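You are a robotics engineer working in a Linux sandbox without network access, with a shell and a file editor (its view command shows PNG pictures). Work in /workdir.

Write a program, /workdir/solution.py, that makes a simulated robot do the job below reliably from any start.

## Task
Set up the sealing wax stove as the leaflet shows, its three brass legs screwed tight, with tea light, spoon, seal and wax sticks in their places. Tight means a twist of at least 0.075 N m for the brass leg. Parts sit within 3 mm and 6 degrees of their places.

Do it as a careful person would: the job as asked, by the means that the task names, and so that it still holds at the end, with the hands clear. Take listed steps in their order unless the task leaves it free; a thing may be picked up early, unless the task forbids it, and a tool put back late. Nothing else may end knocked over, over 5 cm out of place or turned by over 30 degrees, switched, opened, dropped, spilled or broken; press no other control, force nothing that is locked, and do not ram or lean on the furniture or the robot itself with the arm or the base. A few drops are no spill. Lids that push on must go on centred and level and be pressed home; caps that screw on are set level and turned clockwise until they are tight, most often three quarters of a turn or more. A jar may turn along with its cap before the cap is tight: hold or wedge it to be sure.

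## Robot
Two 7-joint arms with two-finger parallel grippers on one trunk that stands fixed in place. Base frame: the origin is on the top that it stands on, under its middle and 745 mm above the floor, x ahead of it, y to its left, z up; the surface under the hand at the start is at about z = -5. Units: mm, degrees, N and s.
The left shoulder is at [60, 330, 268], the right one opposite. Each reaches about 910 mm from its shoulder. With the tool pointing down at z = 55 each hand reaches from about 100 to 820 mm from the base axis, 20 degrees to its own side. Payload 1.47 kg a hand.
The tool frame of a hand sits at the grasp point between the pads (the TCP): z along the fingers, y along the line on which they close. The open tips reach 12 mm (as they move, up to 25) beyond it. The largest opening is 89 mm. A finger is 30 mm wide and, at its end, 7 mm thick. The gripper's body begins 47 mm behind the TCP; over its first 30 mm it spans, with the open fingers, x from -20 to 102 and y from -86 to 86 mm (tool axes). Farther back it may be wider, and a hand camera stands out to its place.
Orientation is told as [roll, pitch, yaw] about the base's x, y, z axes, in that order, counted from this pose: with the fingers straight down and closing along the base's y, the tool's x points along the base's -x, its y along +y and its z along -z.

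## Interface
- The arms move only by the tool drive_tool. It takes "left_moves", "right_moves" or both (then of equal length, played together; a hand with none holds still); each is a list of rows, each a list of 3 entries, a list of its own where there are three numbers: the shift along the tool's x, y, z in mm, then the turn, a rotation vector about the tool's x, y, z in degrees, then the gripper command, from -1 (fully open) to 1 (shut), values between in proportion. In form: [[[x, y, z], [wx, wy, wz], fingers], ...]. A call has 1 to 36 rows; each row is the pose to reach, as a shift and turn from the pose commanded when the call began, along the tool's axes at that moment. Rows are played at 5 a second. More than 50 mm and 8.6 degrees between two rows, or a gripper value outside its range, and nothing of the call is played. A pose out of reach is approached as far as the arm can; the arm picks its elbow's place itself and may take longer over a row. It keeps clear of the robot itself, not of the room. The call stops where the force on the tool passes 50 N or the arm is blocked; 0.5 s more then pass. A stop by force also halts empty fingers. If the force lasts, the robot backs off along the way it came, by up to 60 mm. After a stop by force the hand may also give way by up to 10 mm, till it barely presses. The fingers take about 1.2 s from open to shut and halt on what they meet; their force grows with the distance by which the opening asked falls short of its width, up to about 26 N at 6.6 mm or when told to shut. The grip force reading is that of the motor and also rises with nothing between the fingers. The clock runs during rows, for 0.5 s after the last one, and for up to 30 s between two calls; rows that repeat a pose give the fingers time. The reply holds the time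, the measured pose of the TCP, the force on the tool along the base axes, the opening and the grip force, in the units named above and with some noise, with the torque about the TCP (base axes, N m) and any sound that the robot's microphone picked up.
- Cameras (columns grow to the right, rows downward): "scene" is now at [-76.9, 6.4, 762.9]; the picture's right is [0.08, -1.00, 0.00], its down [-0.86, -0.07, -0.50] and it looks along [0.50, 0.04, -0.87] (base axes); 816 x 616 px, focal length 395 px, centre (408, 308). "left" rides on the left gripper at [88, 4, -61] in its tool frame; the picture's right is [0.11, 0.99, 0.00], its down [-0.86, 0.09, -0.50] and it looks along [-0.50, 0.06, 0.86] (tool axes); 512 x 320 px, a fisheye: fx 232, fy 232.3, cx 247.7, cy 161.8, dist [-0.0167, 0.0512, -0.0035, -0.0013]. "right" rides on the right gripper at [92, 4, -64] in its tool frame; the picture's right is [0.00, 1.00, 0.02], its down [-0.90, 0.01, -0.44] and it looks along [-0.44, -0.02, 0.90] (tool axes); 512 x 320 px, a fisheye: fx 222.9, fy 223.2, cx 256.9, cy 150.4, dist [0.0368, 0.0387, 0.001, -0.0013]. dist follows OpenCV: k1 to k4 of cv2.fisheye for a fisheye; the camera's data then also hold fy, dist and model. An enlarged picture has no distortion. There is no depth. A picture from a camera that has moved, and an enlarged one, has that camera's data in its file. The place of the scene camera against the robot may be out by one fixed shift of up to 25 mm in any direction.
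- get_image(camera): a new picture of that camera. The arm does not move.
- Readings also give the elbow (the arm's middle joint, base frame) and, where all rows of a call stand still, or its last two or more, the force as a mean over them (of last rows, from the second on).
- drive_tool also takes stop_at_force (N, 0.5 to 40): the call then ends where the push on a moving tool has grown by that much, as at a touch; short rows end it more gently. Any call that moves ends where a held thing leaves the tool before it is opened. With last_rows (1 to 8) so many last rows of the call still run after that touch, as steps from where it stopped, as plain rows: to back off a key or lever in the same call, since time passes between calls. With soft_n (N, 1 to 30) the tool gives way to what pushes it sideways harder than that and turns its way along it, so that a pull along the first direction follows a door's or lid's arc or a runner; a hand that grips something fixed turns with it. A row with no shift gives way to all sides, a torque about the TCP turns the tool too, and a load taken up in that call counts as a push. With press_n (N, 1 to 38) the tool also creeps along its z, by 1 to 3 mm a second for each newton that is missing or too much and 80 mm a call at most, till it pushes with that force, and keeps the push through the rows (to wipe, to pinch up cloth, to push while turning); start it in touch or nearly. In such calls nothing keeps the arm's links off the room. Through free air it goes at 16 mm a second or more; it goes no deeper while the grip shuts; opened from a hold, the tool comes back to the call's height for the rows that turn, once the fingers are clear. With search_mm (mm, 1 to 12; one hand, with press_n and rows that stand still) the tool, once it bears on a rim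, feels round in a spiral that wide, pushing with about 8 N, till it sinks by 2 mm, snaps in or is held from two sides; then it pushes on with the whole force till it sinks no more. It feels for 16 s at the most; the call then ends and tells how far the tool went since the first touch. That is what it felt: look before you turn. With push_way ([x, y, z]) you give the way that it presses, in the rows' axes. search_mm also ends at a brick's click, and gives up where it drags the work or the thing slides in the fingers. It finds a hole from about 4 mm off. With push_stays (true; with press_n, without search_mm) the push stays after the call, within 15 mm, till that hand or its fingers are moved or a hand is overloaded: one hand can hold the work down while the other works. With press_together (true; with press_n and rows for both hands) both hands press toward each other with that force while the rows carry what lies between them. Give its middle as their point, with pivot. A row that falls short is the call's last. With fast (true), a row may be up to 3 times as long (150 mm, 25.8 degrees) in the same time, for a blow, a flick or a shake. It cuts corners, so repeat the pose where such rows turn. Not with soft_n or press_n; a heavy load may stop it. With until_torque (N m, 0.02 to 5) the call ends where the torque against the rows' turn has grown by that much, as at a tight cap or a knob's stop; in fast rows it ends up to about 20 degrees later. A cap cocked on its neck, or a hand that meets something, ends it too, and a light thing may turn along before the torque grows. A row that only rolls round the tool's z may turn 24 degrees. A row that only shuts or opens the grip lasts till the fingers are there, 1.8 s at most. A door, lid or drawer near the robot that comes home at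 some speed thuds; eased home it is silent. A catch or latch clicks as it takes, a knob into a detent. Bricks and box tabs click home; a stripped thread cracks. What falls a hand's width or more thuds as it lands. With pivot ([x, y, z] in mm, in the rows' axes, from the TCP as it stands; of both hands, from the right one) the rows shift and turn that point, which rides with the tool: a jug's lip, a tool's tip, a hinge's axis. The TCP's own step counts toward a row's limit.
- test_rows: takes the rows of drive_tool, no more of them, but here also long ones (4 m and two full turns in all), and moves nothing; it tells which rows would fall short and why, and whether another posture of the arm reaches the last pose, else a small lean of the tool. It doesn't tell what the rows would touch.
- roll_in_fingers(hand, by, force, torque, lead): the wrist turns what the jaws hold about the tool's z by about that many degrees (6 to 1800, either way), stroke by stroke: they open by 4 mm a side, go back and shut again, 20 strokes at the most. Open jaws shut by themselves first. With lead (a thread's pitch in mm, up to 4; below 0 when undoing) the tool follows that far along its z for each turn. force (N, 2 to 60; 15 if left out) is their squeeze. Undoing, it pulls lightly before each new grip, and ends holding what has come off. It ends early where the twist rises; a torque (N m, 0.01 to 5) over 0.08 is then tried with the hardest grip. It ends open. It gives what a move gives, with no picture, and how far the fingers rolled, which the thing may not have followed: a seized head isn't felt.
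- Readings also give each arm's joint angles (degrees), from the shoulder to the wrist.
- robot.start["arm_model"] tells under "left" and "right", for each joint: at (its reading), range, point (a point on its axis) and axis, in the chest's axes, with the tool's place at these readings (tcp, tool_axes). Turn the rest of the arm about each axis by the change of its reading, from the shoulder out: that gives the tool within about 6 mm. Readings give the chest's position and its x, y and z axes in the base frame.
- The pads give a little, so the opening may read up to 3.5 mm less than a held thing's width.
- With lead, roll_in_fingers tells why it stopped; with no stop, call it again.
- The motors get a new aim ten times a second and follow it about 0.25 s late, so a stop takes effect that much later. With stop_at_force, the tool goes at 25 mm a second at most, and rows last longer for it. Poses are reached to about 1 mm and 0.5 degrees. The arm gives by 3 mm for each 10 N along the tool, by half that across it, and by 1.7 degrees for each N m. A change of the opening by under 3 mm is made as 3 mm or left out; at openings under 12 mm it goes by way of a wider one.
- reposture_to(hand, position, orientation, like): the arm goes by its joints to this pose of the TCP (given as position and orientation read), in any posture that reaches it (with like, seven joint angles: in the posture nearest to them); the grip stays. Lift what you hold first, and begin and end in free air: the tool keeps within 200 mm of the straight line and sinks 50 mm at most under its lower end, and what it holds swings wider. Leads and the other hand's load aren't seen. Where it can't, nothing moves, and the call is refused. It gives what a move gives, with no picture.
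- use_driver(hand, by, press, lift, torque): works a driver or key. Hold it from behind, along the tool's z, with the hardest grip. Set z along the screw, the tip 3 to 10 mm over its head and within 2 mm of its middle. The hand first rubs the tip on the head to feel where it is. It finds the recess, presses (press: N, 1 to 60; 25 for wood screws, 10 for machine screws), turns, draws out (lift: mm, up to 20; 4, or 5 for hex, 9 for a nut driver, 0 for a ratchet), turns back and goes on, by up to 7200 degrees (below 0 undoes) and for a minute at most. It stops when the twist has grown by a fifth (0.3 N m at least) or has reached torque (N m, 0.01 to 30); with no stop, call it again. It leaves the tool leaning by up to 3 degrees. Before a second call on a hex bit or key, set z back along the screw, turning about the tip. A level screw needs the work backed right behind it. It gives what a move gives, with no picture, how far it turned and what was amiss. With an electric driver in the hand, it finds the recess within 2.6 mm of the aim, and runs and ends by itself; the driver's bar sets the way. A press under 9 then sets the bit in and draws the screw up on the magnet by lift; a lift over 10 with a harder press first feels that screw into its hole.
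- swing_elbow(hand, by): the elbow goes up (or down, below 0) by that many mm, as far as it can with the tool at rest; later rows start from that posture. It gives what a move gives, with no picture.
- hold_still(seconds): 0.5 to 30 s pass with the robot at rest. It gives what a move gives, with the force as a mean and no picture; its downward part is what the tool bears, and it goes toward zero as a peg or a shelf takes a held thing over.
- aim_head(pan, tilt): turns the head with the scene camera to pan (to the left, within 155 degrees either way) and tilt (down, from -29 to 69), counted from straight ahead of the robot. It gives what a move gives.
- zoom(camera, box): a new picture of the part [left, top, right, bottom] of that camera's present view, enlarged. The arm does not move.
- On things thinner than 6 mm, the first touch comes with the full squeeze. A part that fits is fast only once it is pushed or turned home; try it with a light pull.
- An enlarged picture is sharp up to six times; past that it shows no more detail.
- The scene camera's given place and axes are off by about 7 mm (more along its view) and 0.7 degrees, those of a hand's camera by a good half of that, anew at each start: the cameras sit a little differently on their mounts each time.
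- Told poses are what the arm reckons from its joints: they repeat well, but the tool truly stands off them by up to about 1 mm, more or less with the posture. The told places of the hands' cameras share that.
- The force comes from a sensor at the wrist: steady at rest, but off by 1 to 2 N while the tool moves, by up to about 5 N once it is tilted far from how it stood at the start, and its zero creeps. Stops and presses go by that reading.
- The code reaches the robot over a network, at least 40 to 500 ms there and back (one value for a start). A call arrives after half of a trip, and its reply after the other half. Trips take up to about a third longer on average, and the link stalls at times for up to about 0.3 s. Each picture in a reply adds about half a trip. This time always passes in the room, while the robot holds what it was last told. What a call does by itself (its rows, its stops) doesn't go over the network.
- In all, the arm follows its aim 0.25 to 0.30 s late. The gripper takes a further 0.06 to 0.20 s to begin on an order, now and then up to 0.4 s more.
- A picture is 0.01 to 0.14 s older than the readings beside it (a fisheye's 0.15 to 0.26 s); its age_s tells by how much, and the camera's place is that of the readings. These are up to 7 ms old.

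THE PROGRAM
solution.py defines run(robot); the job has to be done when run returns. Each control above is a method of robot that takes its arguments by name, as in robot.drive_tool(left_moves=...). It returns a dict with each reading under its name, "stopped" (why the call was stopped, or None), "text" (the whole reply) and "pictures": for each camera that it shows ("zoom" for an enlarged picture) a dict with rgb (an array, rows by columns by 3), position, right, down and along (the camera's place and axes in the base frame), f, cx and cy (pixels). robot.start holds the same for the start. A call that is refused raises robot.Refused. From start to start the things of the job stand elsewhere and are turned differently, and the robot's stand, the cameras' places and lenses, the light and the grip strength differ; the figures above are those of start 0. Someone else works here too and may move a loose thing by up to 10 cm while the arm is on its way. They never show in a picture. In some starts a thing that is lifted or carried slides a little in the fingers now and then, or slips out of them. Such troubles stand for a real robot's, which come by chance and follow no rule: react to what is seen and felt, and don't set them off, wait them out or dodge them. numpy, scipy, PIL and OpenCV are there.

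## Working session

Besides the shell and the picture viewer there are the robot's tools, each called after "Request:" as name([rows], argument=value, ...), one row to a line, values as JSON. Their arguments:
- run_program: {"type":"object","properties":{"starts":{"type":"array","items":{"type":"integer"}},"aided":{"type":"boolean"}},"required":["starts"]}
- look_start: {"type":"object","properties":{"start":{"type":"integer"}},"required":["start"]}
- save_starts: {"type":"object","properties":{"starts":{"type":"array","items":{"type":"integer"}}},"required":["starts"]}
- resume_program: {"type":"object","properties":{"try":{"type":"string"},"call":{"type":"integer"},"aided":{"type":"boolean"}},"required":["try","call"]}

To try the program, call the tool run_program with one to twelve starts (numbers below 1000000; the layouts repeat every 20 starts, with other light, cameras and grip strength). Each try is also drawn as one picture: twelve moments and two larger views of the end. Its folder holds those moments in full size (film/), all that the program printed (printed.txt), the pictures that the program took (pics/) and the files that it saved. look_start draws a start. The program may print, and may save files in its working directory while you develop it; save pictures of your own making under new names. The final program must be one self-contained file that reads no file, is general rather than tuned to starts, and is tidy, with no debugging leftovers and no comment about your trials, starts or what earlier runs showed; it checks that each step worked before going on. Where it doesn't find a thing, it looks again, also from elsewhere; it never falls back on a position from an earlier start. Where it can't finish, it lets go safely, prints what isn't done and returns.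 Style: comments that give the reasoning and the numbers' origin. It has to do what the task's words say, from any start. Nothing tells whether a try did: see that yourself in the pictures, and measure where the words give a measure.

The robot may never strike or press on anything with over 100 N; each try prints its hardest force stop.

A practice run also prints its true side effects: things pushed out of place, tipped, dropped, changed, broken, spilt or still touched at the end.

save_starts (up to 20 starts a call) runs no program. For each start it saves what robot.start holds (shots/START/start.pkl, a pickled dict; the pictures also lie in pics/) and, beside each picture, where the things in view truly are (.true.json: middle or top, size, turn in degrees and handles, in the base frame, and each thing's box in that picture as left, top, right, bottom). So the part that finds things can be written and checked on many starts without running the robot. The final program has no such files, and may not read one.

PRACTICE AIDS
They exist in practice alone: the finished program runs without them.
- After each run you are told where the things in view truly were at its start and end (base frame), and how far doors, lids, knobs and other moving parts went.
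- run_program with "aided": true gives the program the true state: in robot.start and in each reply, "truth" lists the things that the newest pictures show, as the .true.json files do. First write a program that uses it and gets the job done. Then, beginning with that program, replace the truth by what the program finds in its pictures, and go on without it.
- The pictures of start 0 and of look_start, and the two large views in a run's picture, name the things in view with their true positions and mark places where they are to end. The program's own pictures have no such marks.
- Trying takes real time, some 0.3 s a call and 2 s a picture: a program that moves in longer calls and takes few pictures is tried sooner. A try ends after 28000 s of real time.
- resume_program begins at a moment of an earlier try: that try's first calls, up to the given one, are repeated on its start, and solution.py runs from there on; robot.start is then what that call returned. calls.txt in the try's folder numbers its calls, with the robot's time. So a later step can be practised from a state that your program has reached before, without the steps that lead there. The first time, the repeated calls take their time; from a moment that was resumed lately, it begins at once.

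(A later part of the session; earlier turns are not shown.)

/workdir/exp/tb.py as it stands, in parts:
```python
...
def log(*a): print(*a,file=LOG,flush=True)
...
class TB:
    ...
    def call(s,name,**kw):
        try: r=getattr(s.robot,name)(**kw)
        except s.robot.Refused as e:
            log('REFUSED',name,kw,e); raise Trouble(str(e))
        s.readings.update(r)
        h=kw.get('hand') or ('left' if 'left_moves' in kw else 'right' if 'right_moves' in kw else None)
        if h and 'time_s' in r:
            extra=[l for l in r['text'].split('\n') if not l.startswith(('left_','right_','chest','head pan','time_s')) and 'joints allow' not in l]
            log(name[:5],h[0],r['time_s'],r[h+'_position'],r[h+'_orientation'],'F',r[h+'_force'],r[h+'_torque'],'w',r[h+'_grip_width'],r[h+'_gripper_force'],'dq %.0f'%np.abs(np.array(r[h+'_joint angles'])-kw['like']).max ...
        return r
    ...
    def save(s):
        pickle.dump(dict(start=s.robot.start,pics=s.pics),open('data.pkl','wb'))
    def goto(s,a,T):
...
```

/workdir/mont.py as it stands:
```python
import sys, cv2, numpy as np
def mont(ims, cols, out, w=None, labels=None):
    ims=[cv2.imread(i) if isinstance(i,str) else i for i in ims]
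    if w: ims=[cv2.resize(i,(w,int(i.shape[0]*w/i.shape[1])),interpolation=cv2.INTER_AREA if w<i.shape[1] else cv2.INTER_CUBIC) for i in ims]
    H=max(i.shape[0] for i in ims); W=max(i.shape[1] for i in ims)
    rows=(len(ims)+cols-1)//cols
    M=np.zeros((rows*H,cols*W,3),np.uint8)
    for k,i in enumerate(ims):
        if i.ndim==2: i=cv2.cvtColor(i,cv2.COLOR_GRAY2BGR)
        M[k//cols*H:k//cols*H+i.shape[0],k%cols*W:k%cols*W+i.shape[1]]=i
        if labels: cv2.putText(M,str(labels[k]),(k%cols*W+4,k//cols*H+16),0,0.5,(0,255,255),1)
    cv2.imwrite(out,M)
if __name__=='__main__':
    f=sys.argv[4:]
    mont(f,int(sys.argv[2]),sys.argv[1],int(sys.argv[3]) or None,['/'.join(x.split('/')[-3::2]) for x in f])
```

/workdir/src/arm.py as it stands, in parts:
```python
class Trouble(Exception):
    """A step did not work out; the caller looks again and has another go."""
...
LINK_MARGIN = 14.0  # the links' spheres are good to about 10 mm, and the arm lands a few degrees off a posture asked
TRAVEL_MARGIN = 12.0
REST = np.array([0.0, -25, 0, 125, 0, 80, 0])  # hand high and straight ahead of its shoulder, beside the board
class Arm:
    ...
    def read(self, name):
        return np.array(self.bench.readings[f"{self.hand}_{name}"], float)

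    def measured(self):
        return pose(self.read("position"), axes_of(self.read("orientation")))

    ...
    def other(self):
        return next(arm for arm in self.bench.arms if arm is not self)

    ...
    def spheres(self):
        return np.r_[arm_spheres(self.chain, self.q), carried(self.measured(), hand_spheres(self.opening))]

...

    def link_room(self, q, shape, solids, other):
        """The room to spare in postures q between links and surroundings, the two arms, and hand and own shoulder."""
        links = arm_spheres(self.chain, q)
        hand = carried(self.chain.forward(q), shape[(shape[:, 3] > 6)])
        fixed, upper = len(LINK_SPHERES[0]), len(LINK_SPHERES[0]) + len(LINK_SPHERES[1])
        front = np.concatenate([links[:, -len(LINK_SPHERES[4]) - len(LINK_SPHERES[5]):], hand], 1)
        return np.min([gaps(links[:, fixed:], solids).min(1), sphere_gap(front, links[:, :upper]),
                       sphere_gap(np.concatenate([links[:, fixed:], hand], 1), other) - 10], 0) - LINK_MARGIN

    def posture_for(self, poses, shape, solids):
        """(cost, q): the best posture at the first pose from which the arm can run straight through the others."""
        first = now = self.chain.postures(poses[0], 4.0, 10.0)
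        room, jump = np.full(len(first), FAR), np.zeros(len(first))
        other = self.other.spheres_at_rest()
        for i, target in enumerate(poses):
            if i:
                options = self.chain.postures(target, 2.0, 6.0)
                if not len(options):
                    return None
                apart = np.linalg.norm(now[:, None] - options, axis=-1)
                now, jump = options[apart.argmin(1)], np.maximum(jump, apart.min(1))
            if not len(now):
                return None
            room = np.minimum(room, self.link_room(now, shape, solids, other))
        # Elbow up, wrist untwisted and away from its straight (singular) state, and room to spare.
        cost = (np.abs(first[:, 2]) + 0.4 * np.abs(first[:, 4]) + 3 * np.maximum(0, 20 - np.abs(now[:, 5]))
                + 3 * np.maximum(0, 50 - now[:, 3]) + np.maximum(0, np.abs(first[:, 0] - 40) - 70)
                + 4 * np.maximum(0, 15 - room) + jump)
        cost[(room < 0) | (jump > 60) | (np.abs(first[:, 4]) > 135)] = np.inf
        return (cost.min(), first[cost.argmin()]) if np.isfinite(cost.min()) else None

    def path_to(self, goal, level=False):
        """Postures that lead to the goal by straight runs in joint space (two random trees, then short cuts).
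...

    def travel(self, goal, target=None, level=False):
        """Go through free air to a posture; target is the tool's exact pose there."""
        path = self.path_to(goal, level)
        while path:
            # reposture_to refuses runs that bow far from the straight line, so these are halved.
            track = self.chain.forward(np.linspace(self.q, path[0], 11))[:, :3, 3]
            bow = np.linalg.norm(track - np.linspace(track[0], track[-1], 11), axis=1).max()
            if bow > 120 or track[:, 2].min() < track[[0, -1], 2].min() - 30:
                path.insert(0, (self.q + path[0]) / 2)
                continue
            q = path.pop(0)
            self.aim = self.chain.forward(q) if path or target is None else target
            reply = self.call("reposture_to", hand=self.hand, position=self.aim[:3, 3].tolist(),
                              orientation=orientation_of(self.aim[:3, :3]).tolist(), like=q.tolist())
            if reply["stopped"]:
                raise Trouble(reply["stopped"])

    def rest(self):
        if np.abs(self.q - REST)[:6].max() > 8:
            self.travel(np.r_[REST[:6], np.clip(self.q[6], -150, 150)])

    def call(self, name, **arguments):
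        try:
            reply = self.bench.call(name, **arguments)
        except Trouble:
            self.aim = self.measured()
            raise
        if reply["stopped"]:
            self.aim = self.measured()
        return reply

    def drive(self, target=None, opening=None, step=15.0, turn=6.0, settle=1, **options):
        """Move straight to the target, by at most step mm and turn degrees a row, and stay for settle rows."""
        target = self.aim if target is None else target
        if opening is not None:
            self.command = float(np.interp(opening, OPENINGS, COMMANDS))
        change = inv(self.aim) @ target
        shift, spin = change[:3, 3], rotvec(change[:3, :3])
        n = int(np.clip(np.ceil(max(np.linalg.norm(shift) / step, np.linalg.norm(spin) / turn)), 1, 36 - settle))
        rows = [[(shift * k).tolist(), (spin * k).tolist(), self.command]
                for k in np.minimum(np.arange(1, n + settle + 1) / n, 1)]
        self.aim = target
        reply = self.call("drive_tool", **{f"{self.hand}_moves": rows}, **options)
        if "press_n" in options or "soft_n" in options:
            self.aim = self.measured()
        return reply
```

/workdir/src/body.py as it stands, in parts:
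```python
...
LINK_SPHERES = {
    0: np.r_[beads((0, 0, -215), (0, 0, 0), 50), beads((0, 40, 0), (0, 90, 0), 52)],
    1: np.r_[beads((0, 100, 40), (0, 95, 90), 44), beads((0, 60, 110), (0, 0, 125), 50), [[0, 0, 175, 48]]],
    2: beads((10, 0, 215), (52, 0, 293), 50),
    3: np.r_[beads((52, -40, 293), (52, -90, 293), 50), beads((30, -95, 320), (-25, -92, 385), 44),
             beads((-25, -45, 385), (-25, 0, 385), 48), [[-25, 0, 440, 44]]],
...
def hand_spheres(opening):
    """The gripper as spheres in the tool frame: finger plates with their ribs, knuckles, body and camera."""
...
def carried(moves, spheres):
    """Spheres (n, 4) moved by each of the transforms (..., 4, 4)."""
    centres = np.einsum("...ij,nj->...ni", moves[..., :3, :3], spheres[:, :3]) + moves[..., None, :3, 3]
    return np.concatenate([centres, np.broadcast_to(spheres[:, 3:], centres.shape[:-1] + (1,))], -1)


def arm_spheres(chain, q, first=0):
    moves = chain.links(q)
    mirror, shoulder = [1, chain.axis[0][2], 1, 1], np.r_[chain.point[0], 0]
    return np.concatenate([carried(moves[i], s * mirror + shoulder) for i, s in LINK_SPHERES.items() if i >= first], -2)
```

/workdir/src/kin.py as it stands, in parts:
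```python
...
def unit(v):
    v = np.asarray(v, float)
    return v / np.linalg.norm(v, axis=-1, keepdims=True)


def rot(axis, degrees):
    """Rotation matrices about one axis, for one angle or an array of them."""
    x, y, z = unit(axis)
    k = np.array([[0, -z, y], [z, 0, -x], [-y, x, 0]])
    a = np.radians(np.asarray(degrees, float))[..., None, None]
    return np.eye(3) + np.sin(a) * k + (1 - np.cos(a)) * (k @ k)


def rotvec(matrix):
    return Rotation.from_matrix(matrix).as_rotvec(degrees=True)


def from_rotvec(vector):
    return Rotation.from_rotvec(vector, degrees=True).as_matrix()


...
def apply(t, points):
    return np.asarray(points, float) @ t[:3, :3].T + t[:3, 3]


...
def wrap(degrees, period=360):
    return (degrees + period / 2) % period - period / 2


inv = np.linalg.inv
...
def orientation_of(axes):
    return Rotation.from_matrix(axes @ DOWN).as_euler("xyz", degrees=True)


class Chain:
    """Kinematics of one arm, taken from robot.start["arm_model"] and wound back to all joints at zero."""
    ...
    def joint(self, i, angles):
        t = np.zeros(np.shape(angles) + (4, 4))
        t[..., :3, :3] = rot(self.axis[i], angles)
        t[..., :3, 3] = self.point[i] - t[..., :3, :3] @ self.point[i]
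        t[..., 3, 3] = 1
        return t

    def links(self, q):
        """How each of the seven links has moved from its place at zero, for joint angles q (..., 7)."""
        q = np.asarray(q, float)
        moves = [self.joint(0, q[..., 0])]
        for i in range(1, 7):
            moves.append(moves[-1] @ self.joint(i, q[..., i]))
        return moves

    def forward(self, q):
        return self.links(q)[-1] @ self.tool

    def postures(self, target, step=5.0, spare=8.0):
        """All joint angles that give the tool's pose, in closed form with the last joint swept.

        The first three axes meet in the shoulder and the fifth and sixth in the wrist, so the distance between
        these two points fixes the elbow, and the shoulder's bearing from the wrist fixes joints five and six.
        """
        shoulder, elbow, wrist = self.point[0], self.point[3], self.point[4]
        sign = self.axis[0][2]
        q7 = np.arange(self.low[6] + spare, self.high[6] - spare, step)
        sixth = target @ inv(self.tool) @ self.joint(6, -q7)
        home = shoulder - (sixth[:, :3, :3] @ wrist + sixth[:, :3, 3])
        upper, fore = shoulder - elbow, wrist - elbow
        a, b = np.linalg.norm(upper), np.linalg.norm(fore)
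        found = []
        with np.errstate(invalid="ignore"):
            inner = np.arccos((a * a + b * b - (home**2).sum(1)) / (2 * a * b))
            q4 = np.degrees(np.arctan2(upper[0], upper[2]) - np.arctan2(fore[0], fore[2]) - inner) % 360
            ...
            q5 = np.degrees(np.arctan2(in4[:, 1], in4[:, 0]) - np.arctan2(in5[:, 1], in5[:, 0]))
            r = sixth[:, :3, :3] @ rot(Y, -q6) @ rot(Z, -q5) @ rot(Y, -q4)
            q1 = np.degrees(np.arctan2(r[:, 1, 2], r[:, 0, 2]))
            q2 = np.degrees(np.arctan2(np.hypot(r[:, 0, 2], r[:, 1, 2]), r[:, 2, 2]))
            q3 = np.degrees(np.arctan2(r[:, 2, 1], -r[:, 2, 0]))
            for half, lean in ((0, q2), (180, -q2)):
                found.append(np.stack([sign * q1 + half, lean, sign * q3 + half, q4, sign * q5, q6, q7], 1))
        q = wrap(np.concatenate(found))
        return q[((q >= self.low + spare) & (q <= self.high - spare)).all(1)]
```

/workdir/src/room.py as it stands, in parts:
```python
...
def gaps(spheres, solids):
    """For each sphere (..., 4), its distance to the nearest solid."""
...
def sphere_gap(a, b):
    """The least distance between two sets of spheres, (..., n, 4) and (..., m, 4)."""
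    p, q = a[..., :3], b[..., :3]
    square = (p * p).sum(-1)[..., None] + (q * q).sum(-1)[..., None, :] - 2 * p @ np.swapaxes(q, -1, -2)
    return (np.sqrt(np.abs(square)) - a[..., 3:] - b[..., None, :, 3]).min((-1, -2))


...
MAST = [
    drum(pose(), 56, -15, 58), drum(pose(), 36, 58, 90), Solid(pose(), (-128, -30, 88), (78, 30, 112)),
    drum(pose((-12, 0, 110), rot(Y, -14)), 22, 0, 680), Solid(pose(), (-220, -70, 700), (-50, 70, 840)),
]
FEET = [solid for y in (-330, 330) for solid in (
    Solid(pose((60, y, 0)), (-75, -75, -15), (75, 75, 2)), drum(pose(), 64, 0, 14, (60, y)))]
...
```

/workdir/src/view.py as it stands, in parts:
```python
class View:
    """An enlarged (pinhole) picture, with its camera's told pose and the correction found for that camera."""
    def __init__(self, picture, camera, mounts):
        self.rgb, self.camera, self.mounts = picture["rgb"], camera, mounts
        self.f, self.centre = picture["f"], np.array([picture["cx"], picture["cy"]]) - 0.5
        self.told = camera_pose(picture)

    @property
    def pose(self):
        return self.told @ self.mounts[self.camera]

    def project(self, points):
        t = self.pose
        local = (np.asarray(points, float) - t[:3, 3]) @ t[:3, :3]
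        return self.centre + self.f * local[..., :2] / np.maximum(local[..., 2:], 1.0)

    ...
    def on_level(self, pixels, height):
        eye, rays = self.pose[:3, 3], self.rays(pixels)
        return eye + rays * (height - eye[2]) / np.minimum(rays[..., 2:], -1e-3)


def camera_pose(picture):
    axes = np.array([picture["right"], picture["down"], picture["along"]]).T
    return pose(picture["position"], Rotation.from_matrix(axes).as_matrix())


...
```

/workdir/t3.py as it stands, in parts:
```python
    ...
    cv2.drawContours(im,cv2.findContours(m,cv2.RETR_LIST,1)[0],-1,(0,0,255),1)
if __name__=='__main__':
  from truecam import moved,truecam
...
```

```bash
cd /workdir; cat > t6.py <<'E'
for f in 'kin body room arm view'.split(): exec(open(f'src/{f}.py').read())
import pickle,glob,re
np.set_printoptions(precision=0,suppress=True,linewidth=190)
def selfgap(ch,q):
    q=np.array([q],float); links=arm_spheres(ch,q); hand=carried(ch.forward(q),hand_spheres(88.7))
    up=len(LINK_SPHERES[0])+len(LINK_SPHERES[1]); fr=np.concatenate([links[:,-len(LINK_SPHERES[4])-len(LINK_SPHERES[5]):],hand],1)
    return int(sphere_gap(fr,links[:,:up])[0]), int(gaps(fr,MAST).min())
A=[]
for f in sorted(glob.glob('runs/00[678]*/data.pkl')):
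    d=pickle.load(open(f,'rb')); ch={h:Chain(d['start'],h) for h in('left','right')}
    L=open(f.replace('data.pkl','log.txt')).read().split('\n')
    for l in L:
        m=re.match(r'repos (.) \S+ (\[.*?\]).*dq (\d+)',l)
        if m and int(m[3])>=15:
            h={'l':'left','r':'right'}[m[1]]; q=[p['readings'][h+'_joint angles'] for p in d['pics'] if np.linalg.norm(np.array(eval(m[2]))-p['readings'][h+'_position'])<3]
            print(f[14:17],m[1],m[2],m[3],np.array(q[:1]))
        m=re.match(r"REFUSED reposture_to (\{.*\})",l)
        if m: k=eval(m[1]); print('refused',np.array(k['like']),selfgap(ch[k['hand']],k['like']))
    for p in d['pics']:
        if p['cam']!='scene': q=p['readings'][p['cam']+'_joint angles']; A.append((selfgap(ch[p['cam']],q),f[14:17],np.array(q)))
for a in sorted(A,key=lambda a:a[0][0])[:6]+sorted(A,key=lambda a:a[0][1])[:3]: print(*a)
E
python3 t6.py
```

```text
refused [  79.  -38.  -23.  167.  162.  -50. -165.] (23, 40)
113 l [369.0, 35.0, 118.2] 25 [[ 32.   1.  12. 135.  -0.  44.   6.]]
refused [ 28. -27. -25. 160. 165. -46. 127.] (15, 40)
refused [  80.  -33.  -21.  164.  165.  -47. -101.] (14, 40)
refused [  76.  -35.  -23.  166.  163.  -49. -165.] (28, 40)
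100 r [362.5, 30.8, 195.6] 20 [[ 58.   2.  -8. 120.   0.  58. 140.]]
refused [ -1. -75.  52. 171.  50.  80.  75.] (20, 40)
101 l [485.0, 302.5, 116.1] 25 [[ -16.    1.   20.  136.   -1.   43. -158.]]
102 r [467.2, -511.7, 98.7] 77 []
refused [ -43.  -77.   54.  170.   53.   83. -137.] (14, 40)
104 l [305.1, -57.6, 197.9] 41 [[ 30.  -0.  27. 122.   0.  58. 148.]]
107 r [346.7, -12.7, 128.7] 32 [[ 109.    0.  -61.  134.    1.   46. -133.]]
refused [-39. -78.  52. 171.  50.  84. -49.] (19, 40)
107 r [461.8, -237.3, 125.6] 16 [[  30.   -2.  -17.  138.   -1.   44. -105.]]
110 l [428.3, 106.9, 125.5] 19 [[ 47.   1. -16. 134.   1.  45. -21.]]
112 r [263.0, 49.9, 123.4] 26 [[  30.    2.   32.  134.   -1.   45. -117.]]
refused [  -8.  -75.   52.  171.   51.   80. -145.] (18, 40)
118 l [478.5, 239.7, 125.3] 24 [[  52.    1.  -40.  135.    1.   45. -156.]]
119 r [505.5, -265.3, 332.7] 170 []
119 r [305.6, -233.0, 229.5] 56 []
119 r [488.6, -209.6, 301.8] 56 []
(13, 40) 105 [ 96. -48. -53. 161. 137. -61.  44.]
(15, 40) 119 [107. -59. -52. 166. 133. -68.  -1.]
(16, 40) 102 [-32. -71.  51. 169.  49.  78. 164.]
(16, 40) 106 [106. -54. -61. 160. 129. -66.  67.]
(16, 40) 115 [ 98. -70. -61. 164. 123. -78.  66.]
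(18, 40) 108 [ 69. -27. -22. 160. 166. -46.  61.]
(100, 14) 108 [ 70. -25.   4. 160.   2.  44. -10.]
(101, 27) 109 [ 69. -26.   3. 160.   1.  46. 154.]
(117, 32) 105 [ 63. -18.   8. 154.   4.  44. 162.]
```

```bash
cd /workdir
python3 - <<'E'
s=open('/workdir/src/kin.py').read()
s=s.replace("def postures(self, target, step=5.0, spare=8.0):","def postures(self, target, step=8.0, spare=8.0):")
s=s.replace('''"""All joint angles that give the tool's pose, in closed form with the last joint swept.''','''"""The joint angles that give the tool's pose, about step degrees apart, by a sweep of the last joint.''')
s=s.replace("self.high[6] - spare, step)","self.high[6] - spare, 0.5)")
s=s.replace("""        return q[((q >= self.low + spare) & (q <= self.high - spare)).all(1)]
""","""        q = q[((q >= self.low + spare) & (q <= self.high - spare)).all(1)]
        way = np.cumsum(np.linalg.norm(np.diff(q, axis=0, prepend=q[:1]), axis=1))
        return q[np.unique(way // step, return_index=True)[1]]
""")
open('/workdir/src/kin.py','w').write(s)
s=open('/workdir/src/arm.py').read()
a=s.index("    def link_room"); b=s.index("    def posture_for")
s=s[:a]+'''    def own_room(self, q, shape, other):
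        """In postures q, the room from wrist and hand to the own shoulder, and from this arm to the other."""
        links = np.concatenate([arm_spheres(self.chain, q), carried(self.chain.forward(q), shape[shape[:, 3] > 6])], 1)
        ends = np.cumsum([len(spheres) for spheres in LINK_SPHERES.values()])
        return np.minimum(sphere_gap(links[:, ends[3]:], links[:, :ends[1]]), sphere_gap(links[:, ends[0]:], other))

    def link_room(self, q, shape, solids, other):
        """The room that the links have to spare in postures q."""
        return np.minimum(gaps(arm_spheres(self.chain, q, 1), solids).min(1) - LINK_MARGIN,
                          self.own_room(q, shape, other) - OWN_MARGIN)

'''+s[b:]
s=s.replace("TRAVEL_MARGIN = 12.0","OWN_MARGIN = 28.0  # below this the robot may itself refuse a posture\nTRAVEL_MARGIN = 22.0")
s=s.replace("self.chain.postures(poses[0], 4.0, 10.0)","self.chain.postures(poses[0], 10.0, 8.0)\n        first = now = first[(np.abs(first[:, [2, 4]]) < [100, 130]).all(1)]").replace("first = now = self.chain.postures","first = self.chain.postures").replace("self.chain.postures(target, 2.0, 6.0)","self.chain.postures(target, 3.0, 5.0)").replace(" | (np.abs(first[:, 4]) > 135)","")
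s=s.replace("3 * np.maximum(0, 20 - np.abs(now[:, 5]))","3 * np.clip(20 - now[:, 5], 0, 25)")
a=s.index("    def travel"); b=s.index("    def rest")
s=s[:a]+'''    def travel(self, goal, target=None, level=False):
        """Go through free air to a posture; target is the tool's exact pose there.

        reposture_to keeps the elbow on the plan, but where it dislikes a posture, or at the shoulder's singular
        state, it picks another one and a way there that nobody checked. So it gets only short, roomy pieces;
        drive_tool does the others, and the way is planned anew whenever the links have strayed from it.
        """
        target = self.chain.forward(goal) if target is None else target
        path = self.path_to(goal, level)
        for _ in range(60):
            start, shape = self.q, hand_spheres(self.opening)
            pieces = np.ceil(np.abs((path[0] - start) / [45, 45, 45, 45, 60, 60, 170]).max() + 1e-6)
            run = np.linspace(start, start + (path[0] - start) / pieces, 12)
            body = np.concatenate([arm_spheres(self.chain, run, 1), carried(self.chain.forward(run), shape)], 1)
            roomy = (min(self.own_room(run, shape, self.other.spheres()).min(), gaps(body, MAST + FEET).min()) > 38
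                     and abs(run[-1, 1]) > 7 and abs(run[-1, 5]) > 10)
            if not roomy:
                pieces = np.ceil(np.abs((path[0] - start) / [30, 30, 30, 30, 40, 40, 50]).max() + 1e-6)
            q = start + (path[0] - start) / pieces
            path = path[1:] if pieces == 1 else path
            if roomy:
                self.aim = self.chain.forward(q) if path else target
                reply = self.call("reposture_to", hand=self.hand, position=self.aim[:3, 3].tolist(),
                                  orientation=orientation_of(self.aim[:3, :3]).tolist(), like=q.tolist())
            else:
                track = list(self.chain.forward(np.linspace(start, q, min(int(np.abs(q - start).sum() / 5) + 3, 35))))
                reply = self.play(track[1:] + ([] if path else [target]))
            if reply["stopped"]:
                raise Trouble(reply["stopped"])
            if np.linalg.norm((self.measured() - self.aim)[:3, 3]) > 6:
                raise Trouble(f"the {self.hand} arm fell short")
            if not path:
                return
            if np.abs(arm_spheres(self.chain, self.q, 2) - arm_spheres(self.chain, q, 2)).max() > 8:
                path = self.path_to(goal, level)
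        raise Trouble(f"the {self.hand} arm does not keep to its way")

'''+s[b:]
a=s.index("        change = inv(self.aim) @ target")
s=s[:a]+'''        change = inv(self.aim) @ target
        shift, spin = change[:3, 3], rotvec(change[:3, :3])
        n = int(np.clip(np.ceil(max(np.linalg.norm(shift) / step, np.linalg.norm(spin) / turn)), 1, 36 - settle))
        parts = np.minimum(np.arange(1, n + settle + 1) / n, 1)
        return self.play([self.aim @ pose(shift * k, from_rotvec(spin * k)) for k in parts], **options)

    def play(self, poses, **options):
        """One drive_tool call with a row for each pose."""
        changes = inv(self.aim) @ np.array(poses)
        rows = [[t[:3, 3].tolist(), rotvec(t[:3, :3]).tolist(), self.command] for t in changes]
        self.aim = poses[-1]
        reply = self.call("drive_tool", **{f"{self.hand}_moves": rows}, **options)
        if "press_n" in options or "soft_n" in options:
            self.aim = self.measured()
        return reply
'''
open('/workdir/src/arm.py','w').write(s)
s=open('/workdir/src/view.py').read()
s=s.replace('''        self.told = camera_pose(picture)
''','''        self.told = camera_pose(picture)
        # Logarithms make a colour's ratios the same in light and shadow; the offset quiets the grain in the dark.
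        self.log = np.log(cv2.GaussianBlur(self.rgb.astype(np.float32), (0, 0), 0.8) + 6)
''')
s=s.replace('''

def camera_pose''','''
    def inside(self, pixels, border=2):
        return ((pixels >= border) & (pixels < np.array(self.rgb.shape[1::-1]) - 1 - border)).all(-1)

    def scale(self, point):
        """Pixels to the millimetre at a point."""
        return self.f / max((point - self.pose[:3, 3]) @ self.pose[:3, 2], 10)


def sample(image, pixels):
    """The image's values at pixels (n, m, 2), between the pixel centres too."""
    return cv2.remap(image, pixels.astype(np.float32), None, cv2.INTER_LINEAR, borderMode=cv2.BORDER_REPLICATE)


def solve(residuals, x, steps=3):
    """A few Gauss-Newton steps; residuals(x) gives (misfits, priors), and misfits over 1 count ever less."""
    x = np.array(x, float)
    for _ in range(steps):
        misfit, prior = residuals(x)
        now = np.r_[misfit, prior]
        weight = np.r_[1 / np.sqrt(1 + misfit**2), np.ones(len(prior))]
        slope = np.array([(np.concatenate(residuals(x + nudge)) - now) / 1e-3 for nudge in np.eye(len(x)) * 1e-3]).T
        x -= np.linalg.lstsq(slope * weight[:, None], now * weight, rcond=None)[0]
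    return x


def strongest_step(profile, reach):
    """For each row of values taken at half-pixel steps from -reach to reach, where it rises most and by how much."""
    rise = profile[:, 4:] - profile[:, :-4]
    offsets = np.linspace(-reach, reach, profile.shape[1])[2:-2]
    k = np.clip((rise * np.exp(-0.5 * (offsets / reach) ** 2)).argmax(1), 1, len(offsets) - 2)
    before, peak, after = (rise[np.arange(len(k)), k + i] for i in (-1, 0, 1))
    between = np.clip((after - before) / np.maximum(4 * peak - 2 * before - 2 * after, 1e-6), -1, 1)
    return offsets[k] + between * (offsets[1] - offsets[0]), peak * (np.abs(between) < 1)


def camera_pose''')
open('/workdir/src/view.py','w').write(s)
E
cat > dev.py <<'E'
import os
for f in 'kin body room arm view base things'.split():
    if os.path.exists(f'src/{f}.py'): exec(compile(open(f'src/{f}.py').read(),f'src/{f}.py','exec'))
import pickle,glob,re,sys,time
from mont import mont
np.set_printoptions(precision=2,suppress=True,linewidth=190)
def load(n): return pickle.load(open(glob.glob(f'runs/00[678]_start{100+n}/data.pkl')[0],'rb'))
def truth(d): return {t['name']:t for t in d['start']['truth']}
def dots(im,px,col=(0,0,255),k=1):
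    for p in np.reshape(px,(-1,2)):
        if np.abs(p).max()<5000: cv2.circle(im,(int(round((p[0]+.5)*k-.5)),int(round((p[1]+.5)*k-.5))),0 if k==1 else 1,col,-1)
    return im
def bgr(v): return v.rgb[:,:,::-1].copy()
E
cat > t7.py <<'E'
from dev import *
# rectified views of the base and of the board, by the outline only
d=load(13); T=truth(d); s=T['green project board']['size'][0]/660; b=T['marble stove base']
F=pose([*b['centre'][:2],b['foot_top_z'][0]+18],rot(Z,b['yaw']))
p=[p for p in d['pics'] if p['tag']=='base'][0]
M={'scene':np.eye(4)}; v=View(p['pic'],'scene',M)
m=(v.log[...,0]-v.log[...,1]>-.2).astype(np.uint8); n,l,st,ce=cv2.connectedComponentsWithStats(cv2.morphologyEx(m,cv2.MORPH_OPEN,np.ones((15,15))))
k=l[308,408]; c=v.on_level(ce[k],F[2,3]-9); F[:2,3]=c[:2]
P=np.r_[[[x,55,0,0,1,0] for x in range(-90,91,4)],[[x,-55,-18,0,-1,0] for x in range(-90,91,4)],[[k*105,y,0,k,0,0] for y in range(-40,41,3) for k in(-1,1)]].astype(float)
def G(x): return F@pose(x[:3],from_rotvec(x[3:]))
x=np.zeros(6)
for reach in (30,15,6,3):
    a=v.project(apply(G(x),P[:,:3]*s)); nn=unit(v.project(apply(G(x),P[:,:3]*s+P[:,3:]))-a)
    pr=sample(v.log,a[:,None]+nn[:,None]*np.linspace(-reach,reach,4*reach+1)[:,None])@[-1,1,0]
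    o,w=strongest_step(pr,reach); t=a+nn*o[:,None]
    x=solve(lambda x:(((v.project(apply(G(x),P[:,:3]*s))-t)*nn).sum(1),x[3:5]*20),x); print(x,np.median(abs(o)))
gx,gy=np.meshgrid(np.arange(-110,110,.2),np.arange(60,-60,-.2))
im=sample(bgr(v),v.project(apply(G(x),np.stack([gx,gy,0*gx],-1)*s)))
im[::50,::5]=(0,0,255); im[::5,::50]=(0,0,255); im[300,:]=(255,0,0); im[:,550]=(255,0,0)
cv2.imwrite('/tmp/a.png',im)
E
python3 t7.py
```

```text
[ -1.42 -10.93  23.47   0.1    0.03   0.6 ] 9.551080470263624
[ -1.37 -10.52  22.63   0.09   0.02   0.68] 1.2972410038346909
[-1.44 -9.95 21.51  0.09  0.02  0.75] 1.3738566960304903
[-1.47 -9.85 21.38  0.1   0.02  0.74] 0.9450105399747224
```

View /tmp/a.png

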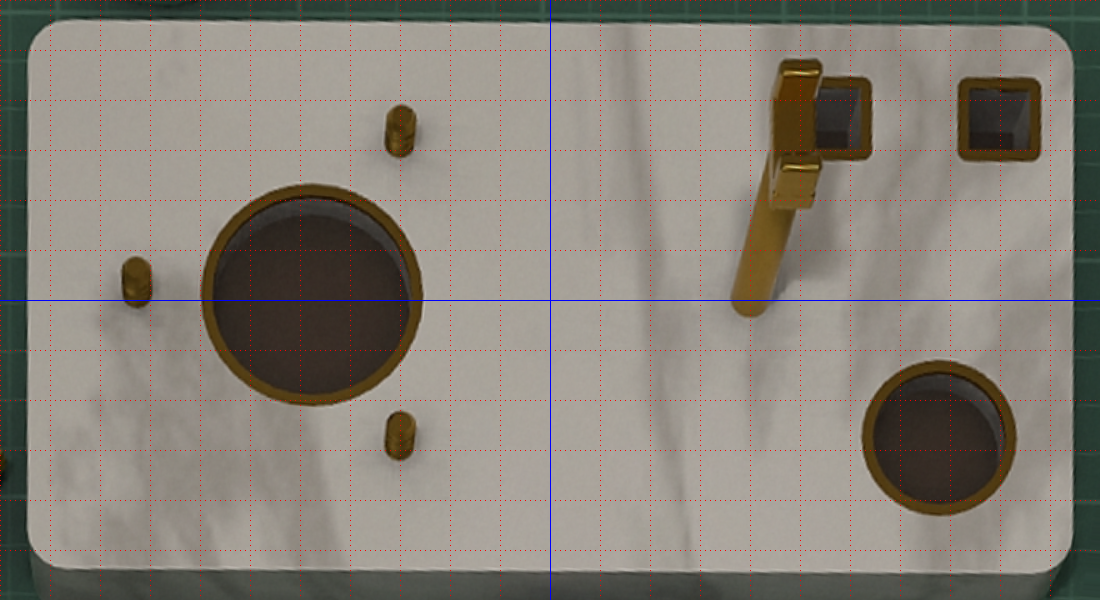

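```bash
cd /workdir; python3 - <<'E'
s=open('/workdir/src/view.py').read()
s=s.replace('''

def sample(image''','''
    def edges(self, points, outward, reach, contrast):
        """Find the edge near each point: (pixels, normals, strengths).

        contrast turns the log colours along each normal into values that rise at the edge. That picks the edge;
        the plain colours then place it, as logarithms would shift a blurred edge toward its darker side.
        """
        pixels = self.project(points)
        normals = unit(self.project(points + 0.2 * outward) - pixels + 1e-9)

        def along(half):
            return pixels[:, None] + normals[:, None] * np.linspace(-half, half, 4 * half + 1)[:, None]

        reach = int(np.clip(reach, 3, 90))
        offset, strength = strongest_step(contrast(sample(self.log, along(reach))), reach)
        pixels = pixels + normals * offset[:, None]
        colours = np.exp(sample(self.log, along(4)))
        change = colours[:, -4:].mean(1) - colours[:, :4].mean(1)
        pixels = pixels + normals * strongest_step((colours * change[:, None]).sum(-1), 4)[0][:, None]
        return pixels, normals, strength * self.inside(pixels)


def hidden(eye, points, spheres):
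    """Which points have one of the spheres between them and the eye."""
    rays, centres = points - eye, spheres[:, :3] - eye
    along = np.clip(unit(rays) @ centres.T, 0, np.linalg.norm(rays, axis=1)[:, None])
    square = (centres**2).sum(1) - 2 * along * (unit(rays) @ centres.T) + along**2
    return ((square < spheres[:, 3] ** 2) & (np.linalg.norm(centres, axis=1) > spheres[:, 3] + 8)).any(1)


def sample(image''')
open('/workdir/src/view.py','w').write(s)
E
cat > t8.py <<'E'
from dev import *
names='L W H tx tr sx sy sr ax bx qy qh rz'.split()
G0=np.array([105,55,20,-47.5,22,78,-28.5,15.4,56,90,35,8.2,.3])
def model(g):
    L,W,H,tx,tr,sx,sy,sr,ax,bx,qy,qh,rz=g; P=[];N=[];K=[]
    for c,r,n in (((tx,0,rz),tr,60),((sx,sy,rz),sr,40)):
        d=rot(Z,np.arange(n)*360/n)@X; P.append(c+r*d);N.append(d);K+= [0]*n
    for R in rot(Z,[0,90,180,270]):
        for cx in (ax,bx):
            p=np.linspace([qh,-5.5,0],[qh,5.5,0],7)@R.T+[cx,qy,rz];P.append(p);N.append(np.tile(R@X,(7,1)));K+=[0]*7
        for z in (0,1):
            p=np.linspace([1,-.8,-z],[1,.8,-z],20)@R.T*[L,W,H];P.append(p);N.append(np.tile(R@X,(20,1)));K+=[1+z]*20
    return np.concatenate(P),np.concatenate(N),np.array(K)
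def blob(v,z):
    g=((v.log[...,1]-v.log[...,0])>.22).astype(np.uint8); g=cv2.morphologyEx(g,cv2.MORPH_OPEN,np.ones((3,3)))
    k=int(v.f/np.linalg.norm(v.pose[:3,3]-[310,0,z])*20)
    m=cv2.morphologyEx(1-g,cv2.MORPH_OPEN,cv2.getStructuringElement(2,(k,k)))
    best=[]
    for c in cv2.findContours(m,cv2.RETR_LIST,1)[0]:
        (x,y),(w,h),a=cv2.minAreaRect(v.on_level(c[:,0],z)[:,:2].astype('f4'))
        if w<h: w,h,a=h,w,a+90
        best.append((abs(w-205)+abs(h-113),x,y,wrap(a+90,180)-90))
    return min(best)
def calib(n,free=False,g0=G0):
    d=load(n); T=truth(d); s0=T['green project board']['size'][0]/660
    M={k:np.eye(4) for k in('left','right','scene')}
    V=[View(p['pic'],p['cam'],M) for p in d['pics'] if p['tag']=='base' and p['cam']!='scene']
    e,bx,by,yaw=blob(V[1],15)
    x=np.r_[bx,by,27,yaw,96,np.zeros(15),g0 if free else []]
    def setx(x):
        M['left']=pose(x[5:8],from_rotvec(x[8:11]));M['right']=pose(x[11:14],from_rotvec(x[14:17]))
        F=pose(x[:3],rot(Z,x[3])); P,N,K=model(x[20:] if free else g0)
        return {h:apply(F,P*x[4]/100)+k*x[17:20] for h,k in(('left',1),('right',-1))},N@F[:3,:3].T,K
    for it,reach in enumerate((16,10,5,3,2,1.5,1.5)):
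        P,N,K=setx(x);obs=[]
        for v in V:
            p=P[v.camera]; facing=((v.pose[:3,3]-p)*N).sum(1)>0
            use=np.flatnonzero(((K==0)&(it>1))|((K==1)&~facing)|((K==2)&facing))
            W=np.array([[-1,0,1],[-1,1,0],[-1,1,0]])[K[use]]
            eye=v.pose[:3,3]; out=unit(np.cross(np.cross(Z,N[use]),p[use]-eye)); out*=np.sign((out*N[use]).sum(1))[:,None]
            t,nn,w=v.edges(p[use],out,reach*v.scale(x[:3]),lambda c:(c*W[:,None]).sum(-1)); ok=w>.08
            obs.append((v,use[ok],t[ok],nn[ok],max(.5,reach*v.scale(x[:3])/6)))
        def res(x):
            P,_,_=setx(x)
            return np.concatenate([((v.project(P[v.camera][u])-t)*nn).sum(1)/sg for v,u,t,nn,sg in obs]),np.r_[(x[4]-100*s0)*300 if free else (x[4]-96)/3,x[5:17]/np.repeat([4,.4,4,.4],3)*3,x[17:20]*6,(x[20:]-g0)*(100 if it<4 else .1) if free else []]
        x=solve(res,x)
    r=res(x)[0]; b=T['marble stove base']
    print(n,'%.0f'%e,x[:4]-[*b['centre'][:2],b['foot_top_z'][0]+20*s0,b['yaw']],'ds %.2f'%(x[4]-100*s0),x[20:] if free else x[5:20].round(1),'%.2f'%(np.median(abs(r))*.5),len(V))
    return x
if __name__=='__main__':
    A=np.array([calib(n,True)[20:] for n in (0,3,5,8,13,17)]); print(dict(zip(names,np.median(A,0).round(2).tolist())))
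E
time python3 t8.py
```

```text
0 21 [ 0.58 -0.19 -0.17  0.2 ] ds 0.00 [105.24  55.19  20.34 -48.13  22.25  78.2  -28.15  15.55  56.13  90.25  36.     8.38   0.06] 0.13 6
3 10 [ 0.16  0.87 -1.35  0.19] ds 0.00 [105.2   55.16  20.37 -48.08  22.25  78.16 -28.08  15.55  56.09  90.17  36.01   8.4    0.16] 0.16 6
5 7 [-0.99  0.36  4.47 -0.16] ds -0.00 [105.04  55.05  20.67 -47.98  22.24  78.09 -28.05  15.56  56.1   90.11  36.02   8.42   0.05] 0.12 6
8 6 [-0.04  0.4  -1.53  0.33] ds -0.00 [105.01  55.04  20.25 -47.94  22.23  78.05 -28.05  15.55  56.09  90.06  35.93   8.42   0.16] 0.11 6
13 17 [-0.47  0.27  3.11  0.51] ds 0.00 [105.37  55.22  20.9  -48.17  22.3   78.29 -28.15  15.59  56.21  90.35  36.05   8.42   0.07] 0.12 6
17 7 [ 0.06 -0.2   1.49  0.06] ds -0.00 [104.88  55.06  20.01 -47.93  22.09  77.9  -27.98  15.43  55.97  89.89  35.91   8.35  -0.02] 0.16 6
{'L': 105.12, 'W': 55.11, 'H': 20.36, 'tx': -48.03, 'tr': 22.24, 'sx': 78.13, 'sy': -28.07, 'sr': 15.55, 'ax': 56.1, 'bx': 90.14, 'qy': 36.01, 'qh': 8.41, 'rz': 0.07}
real	0m6.363s
user	0m11.697s
sys	0m0.267s
```

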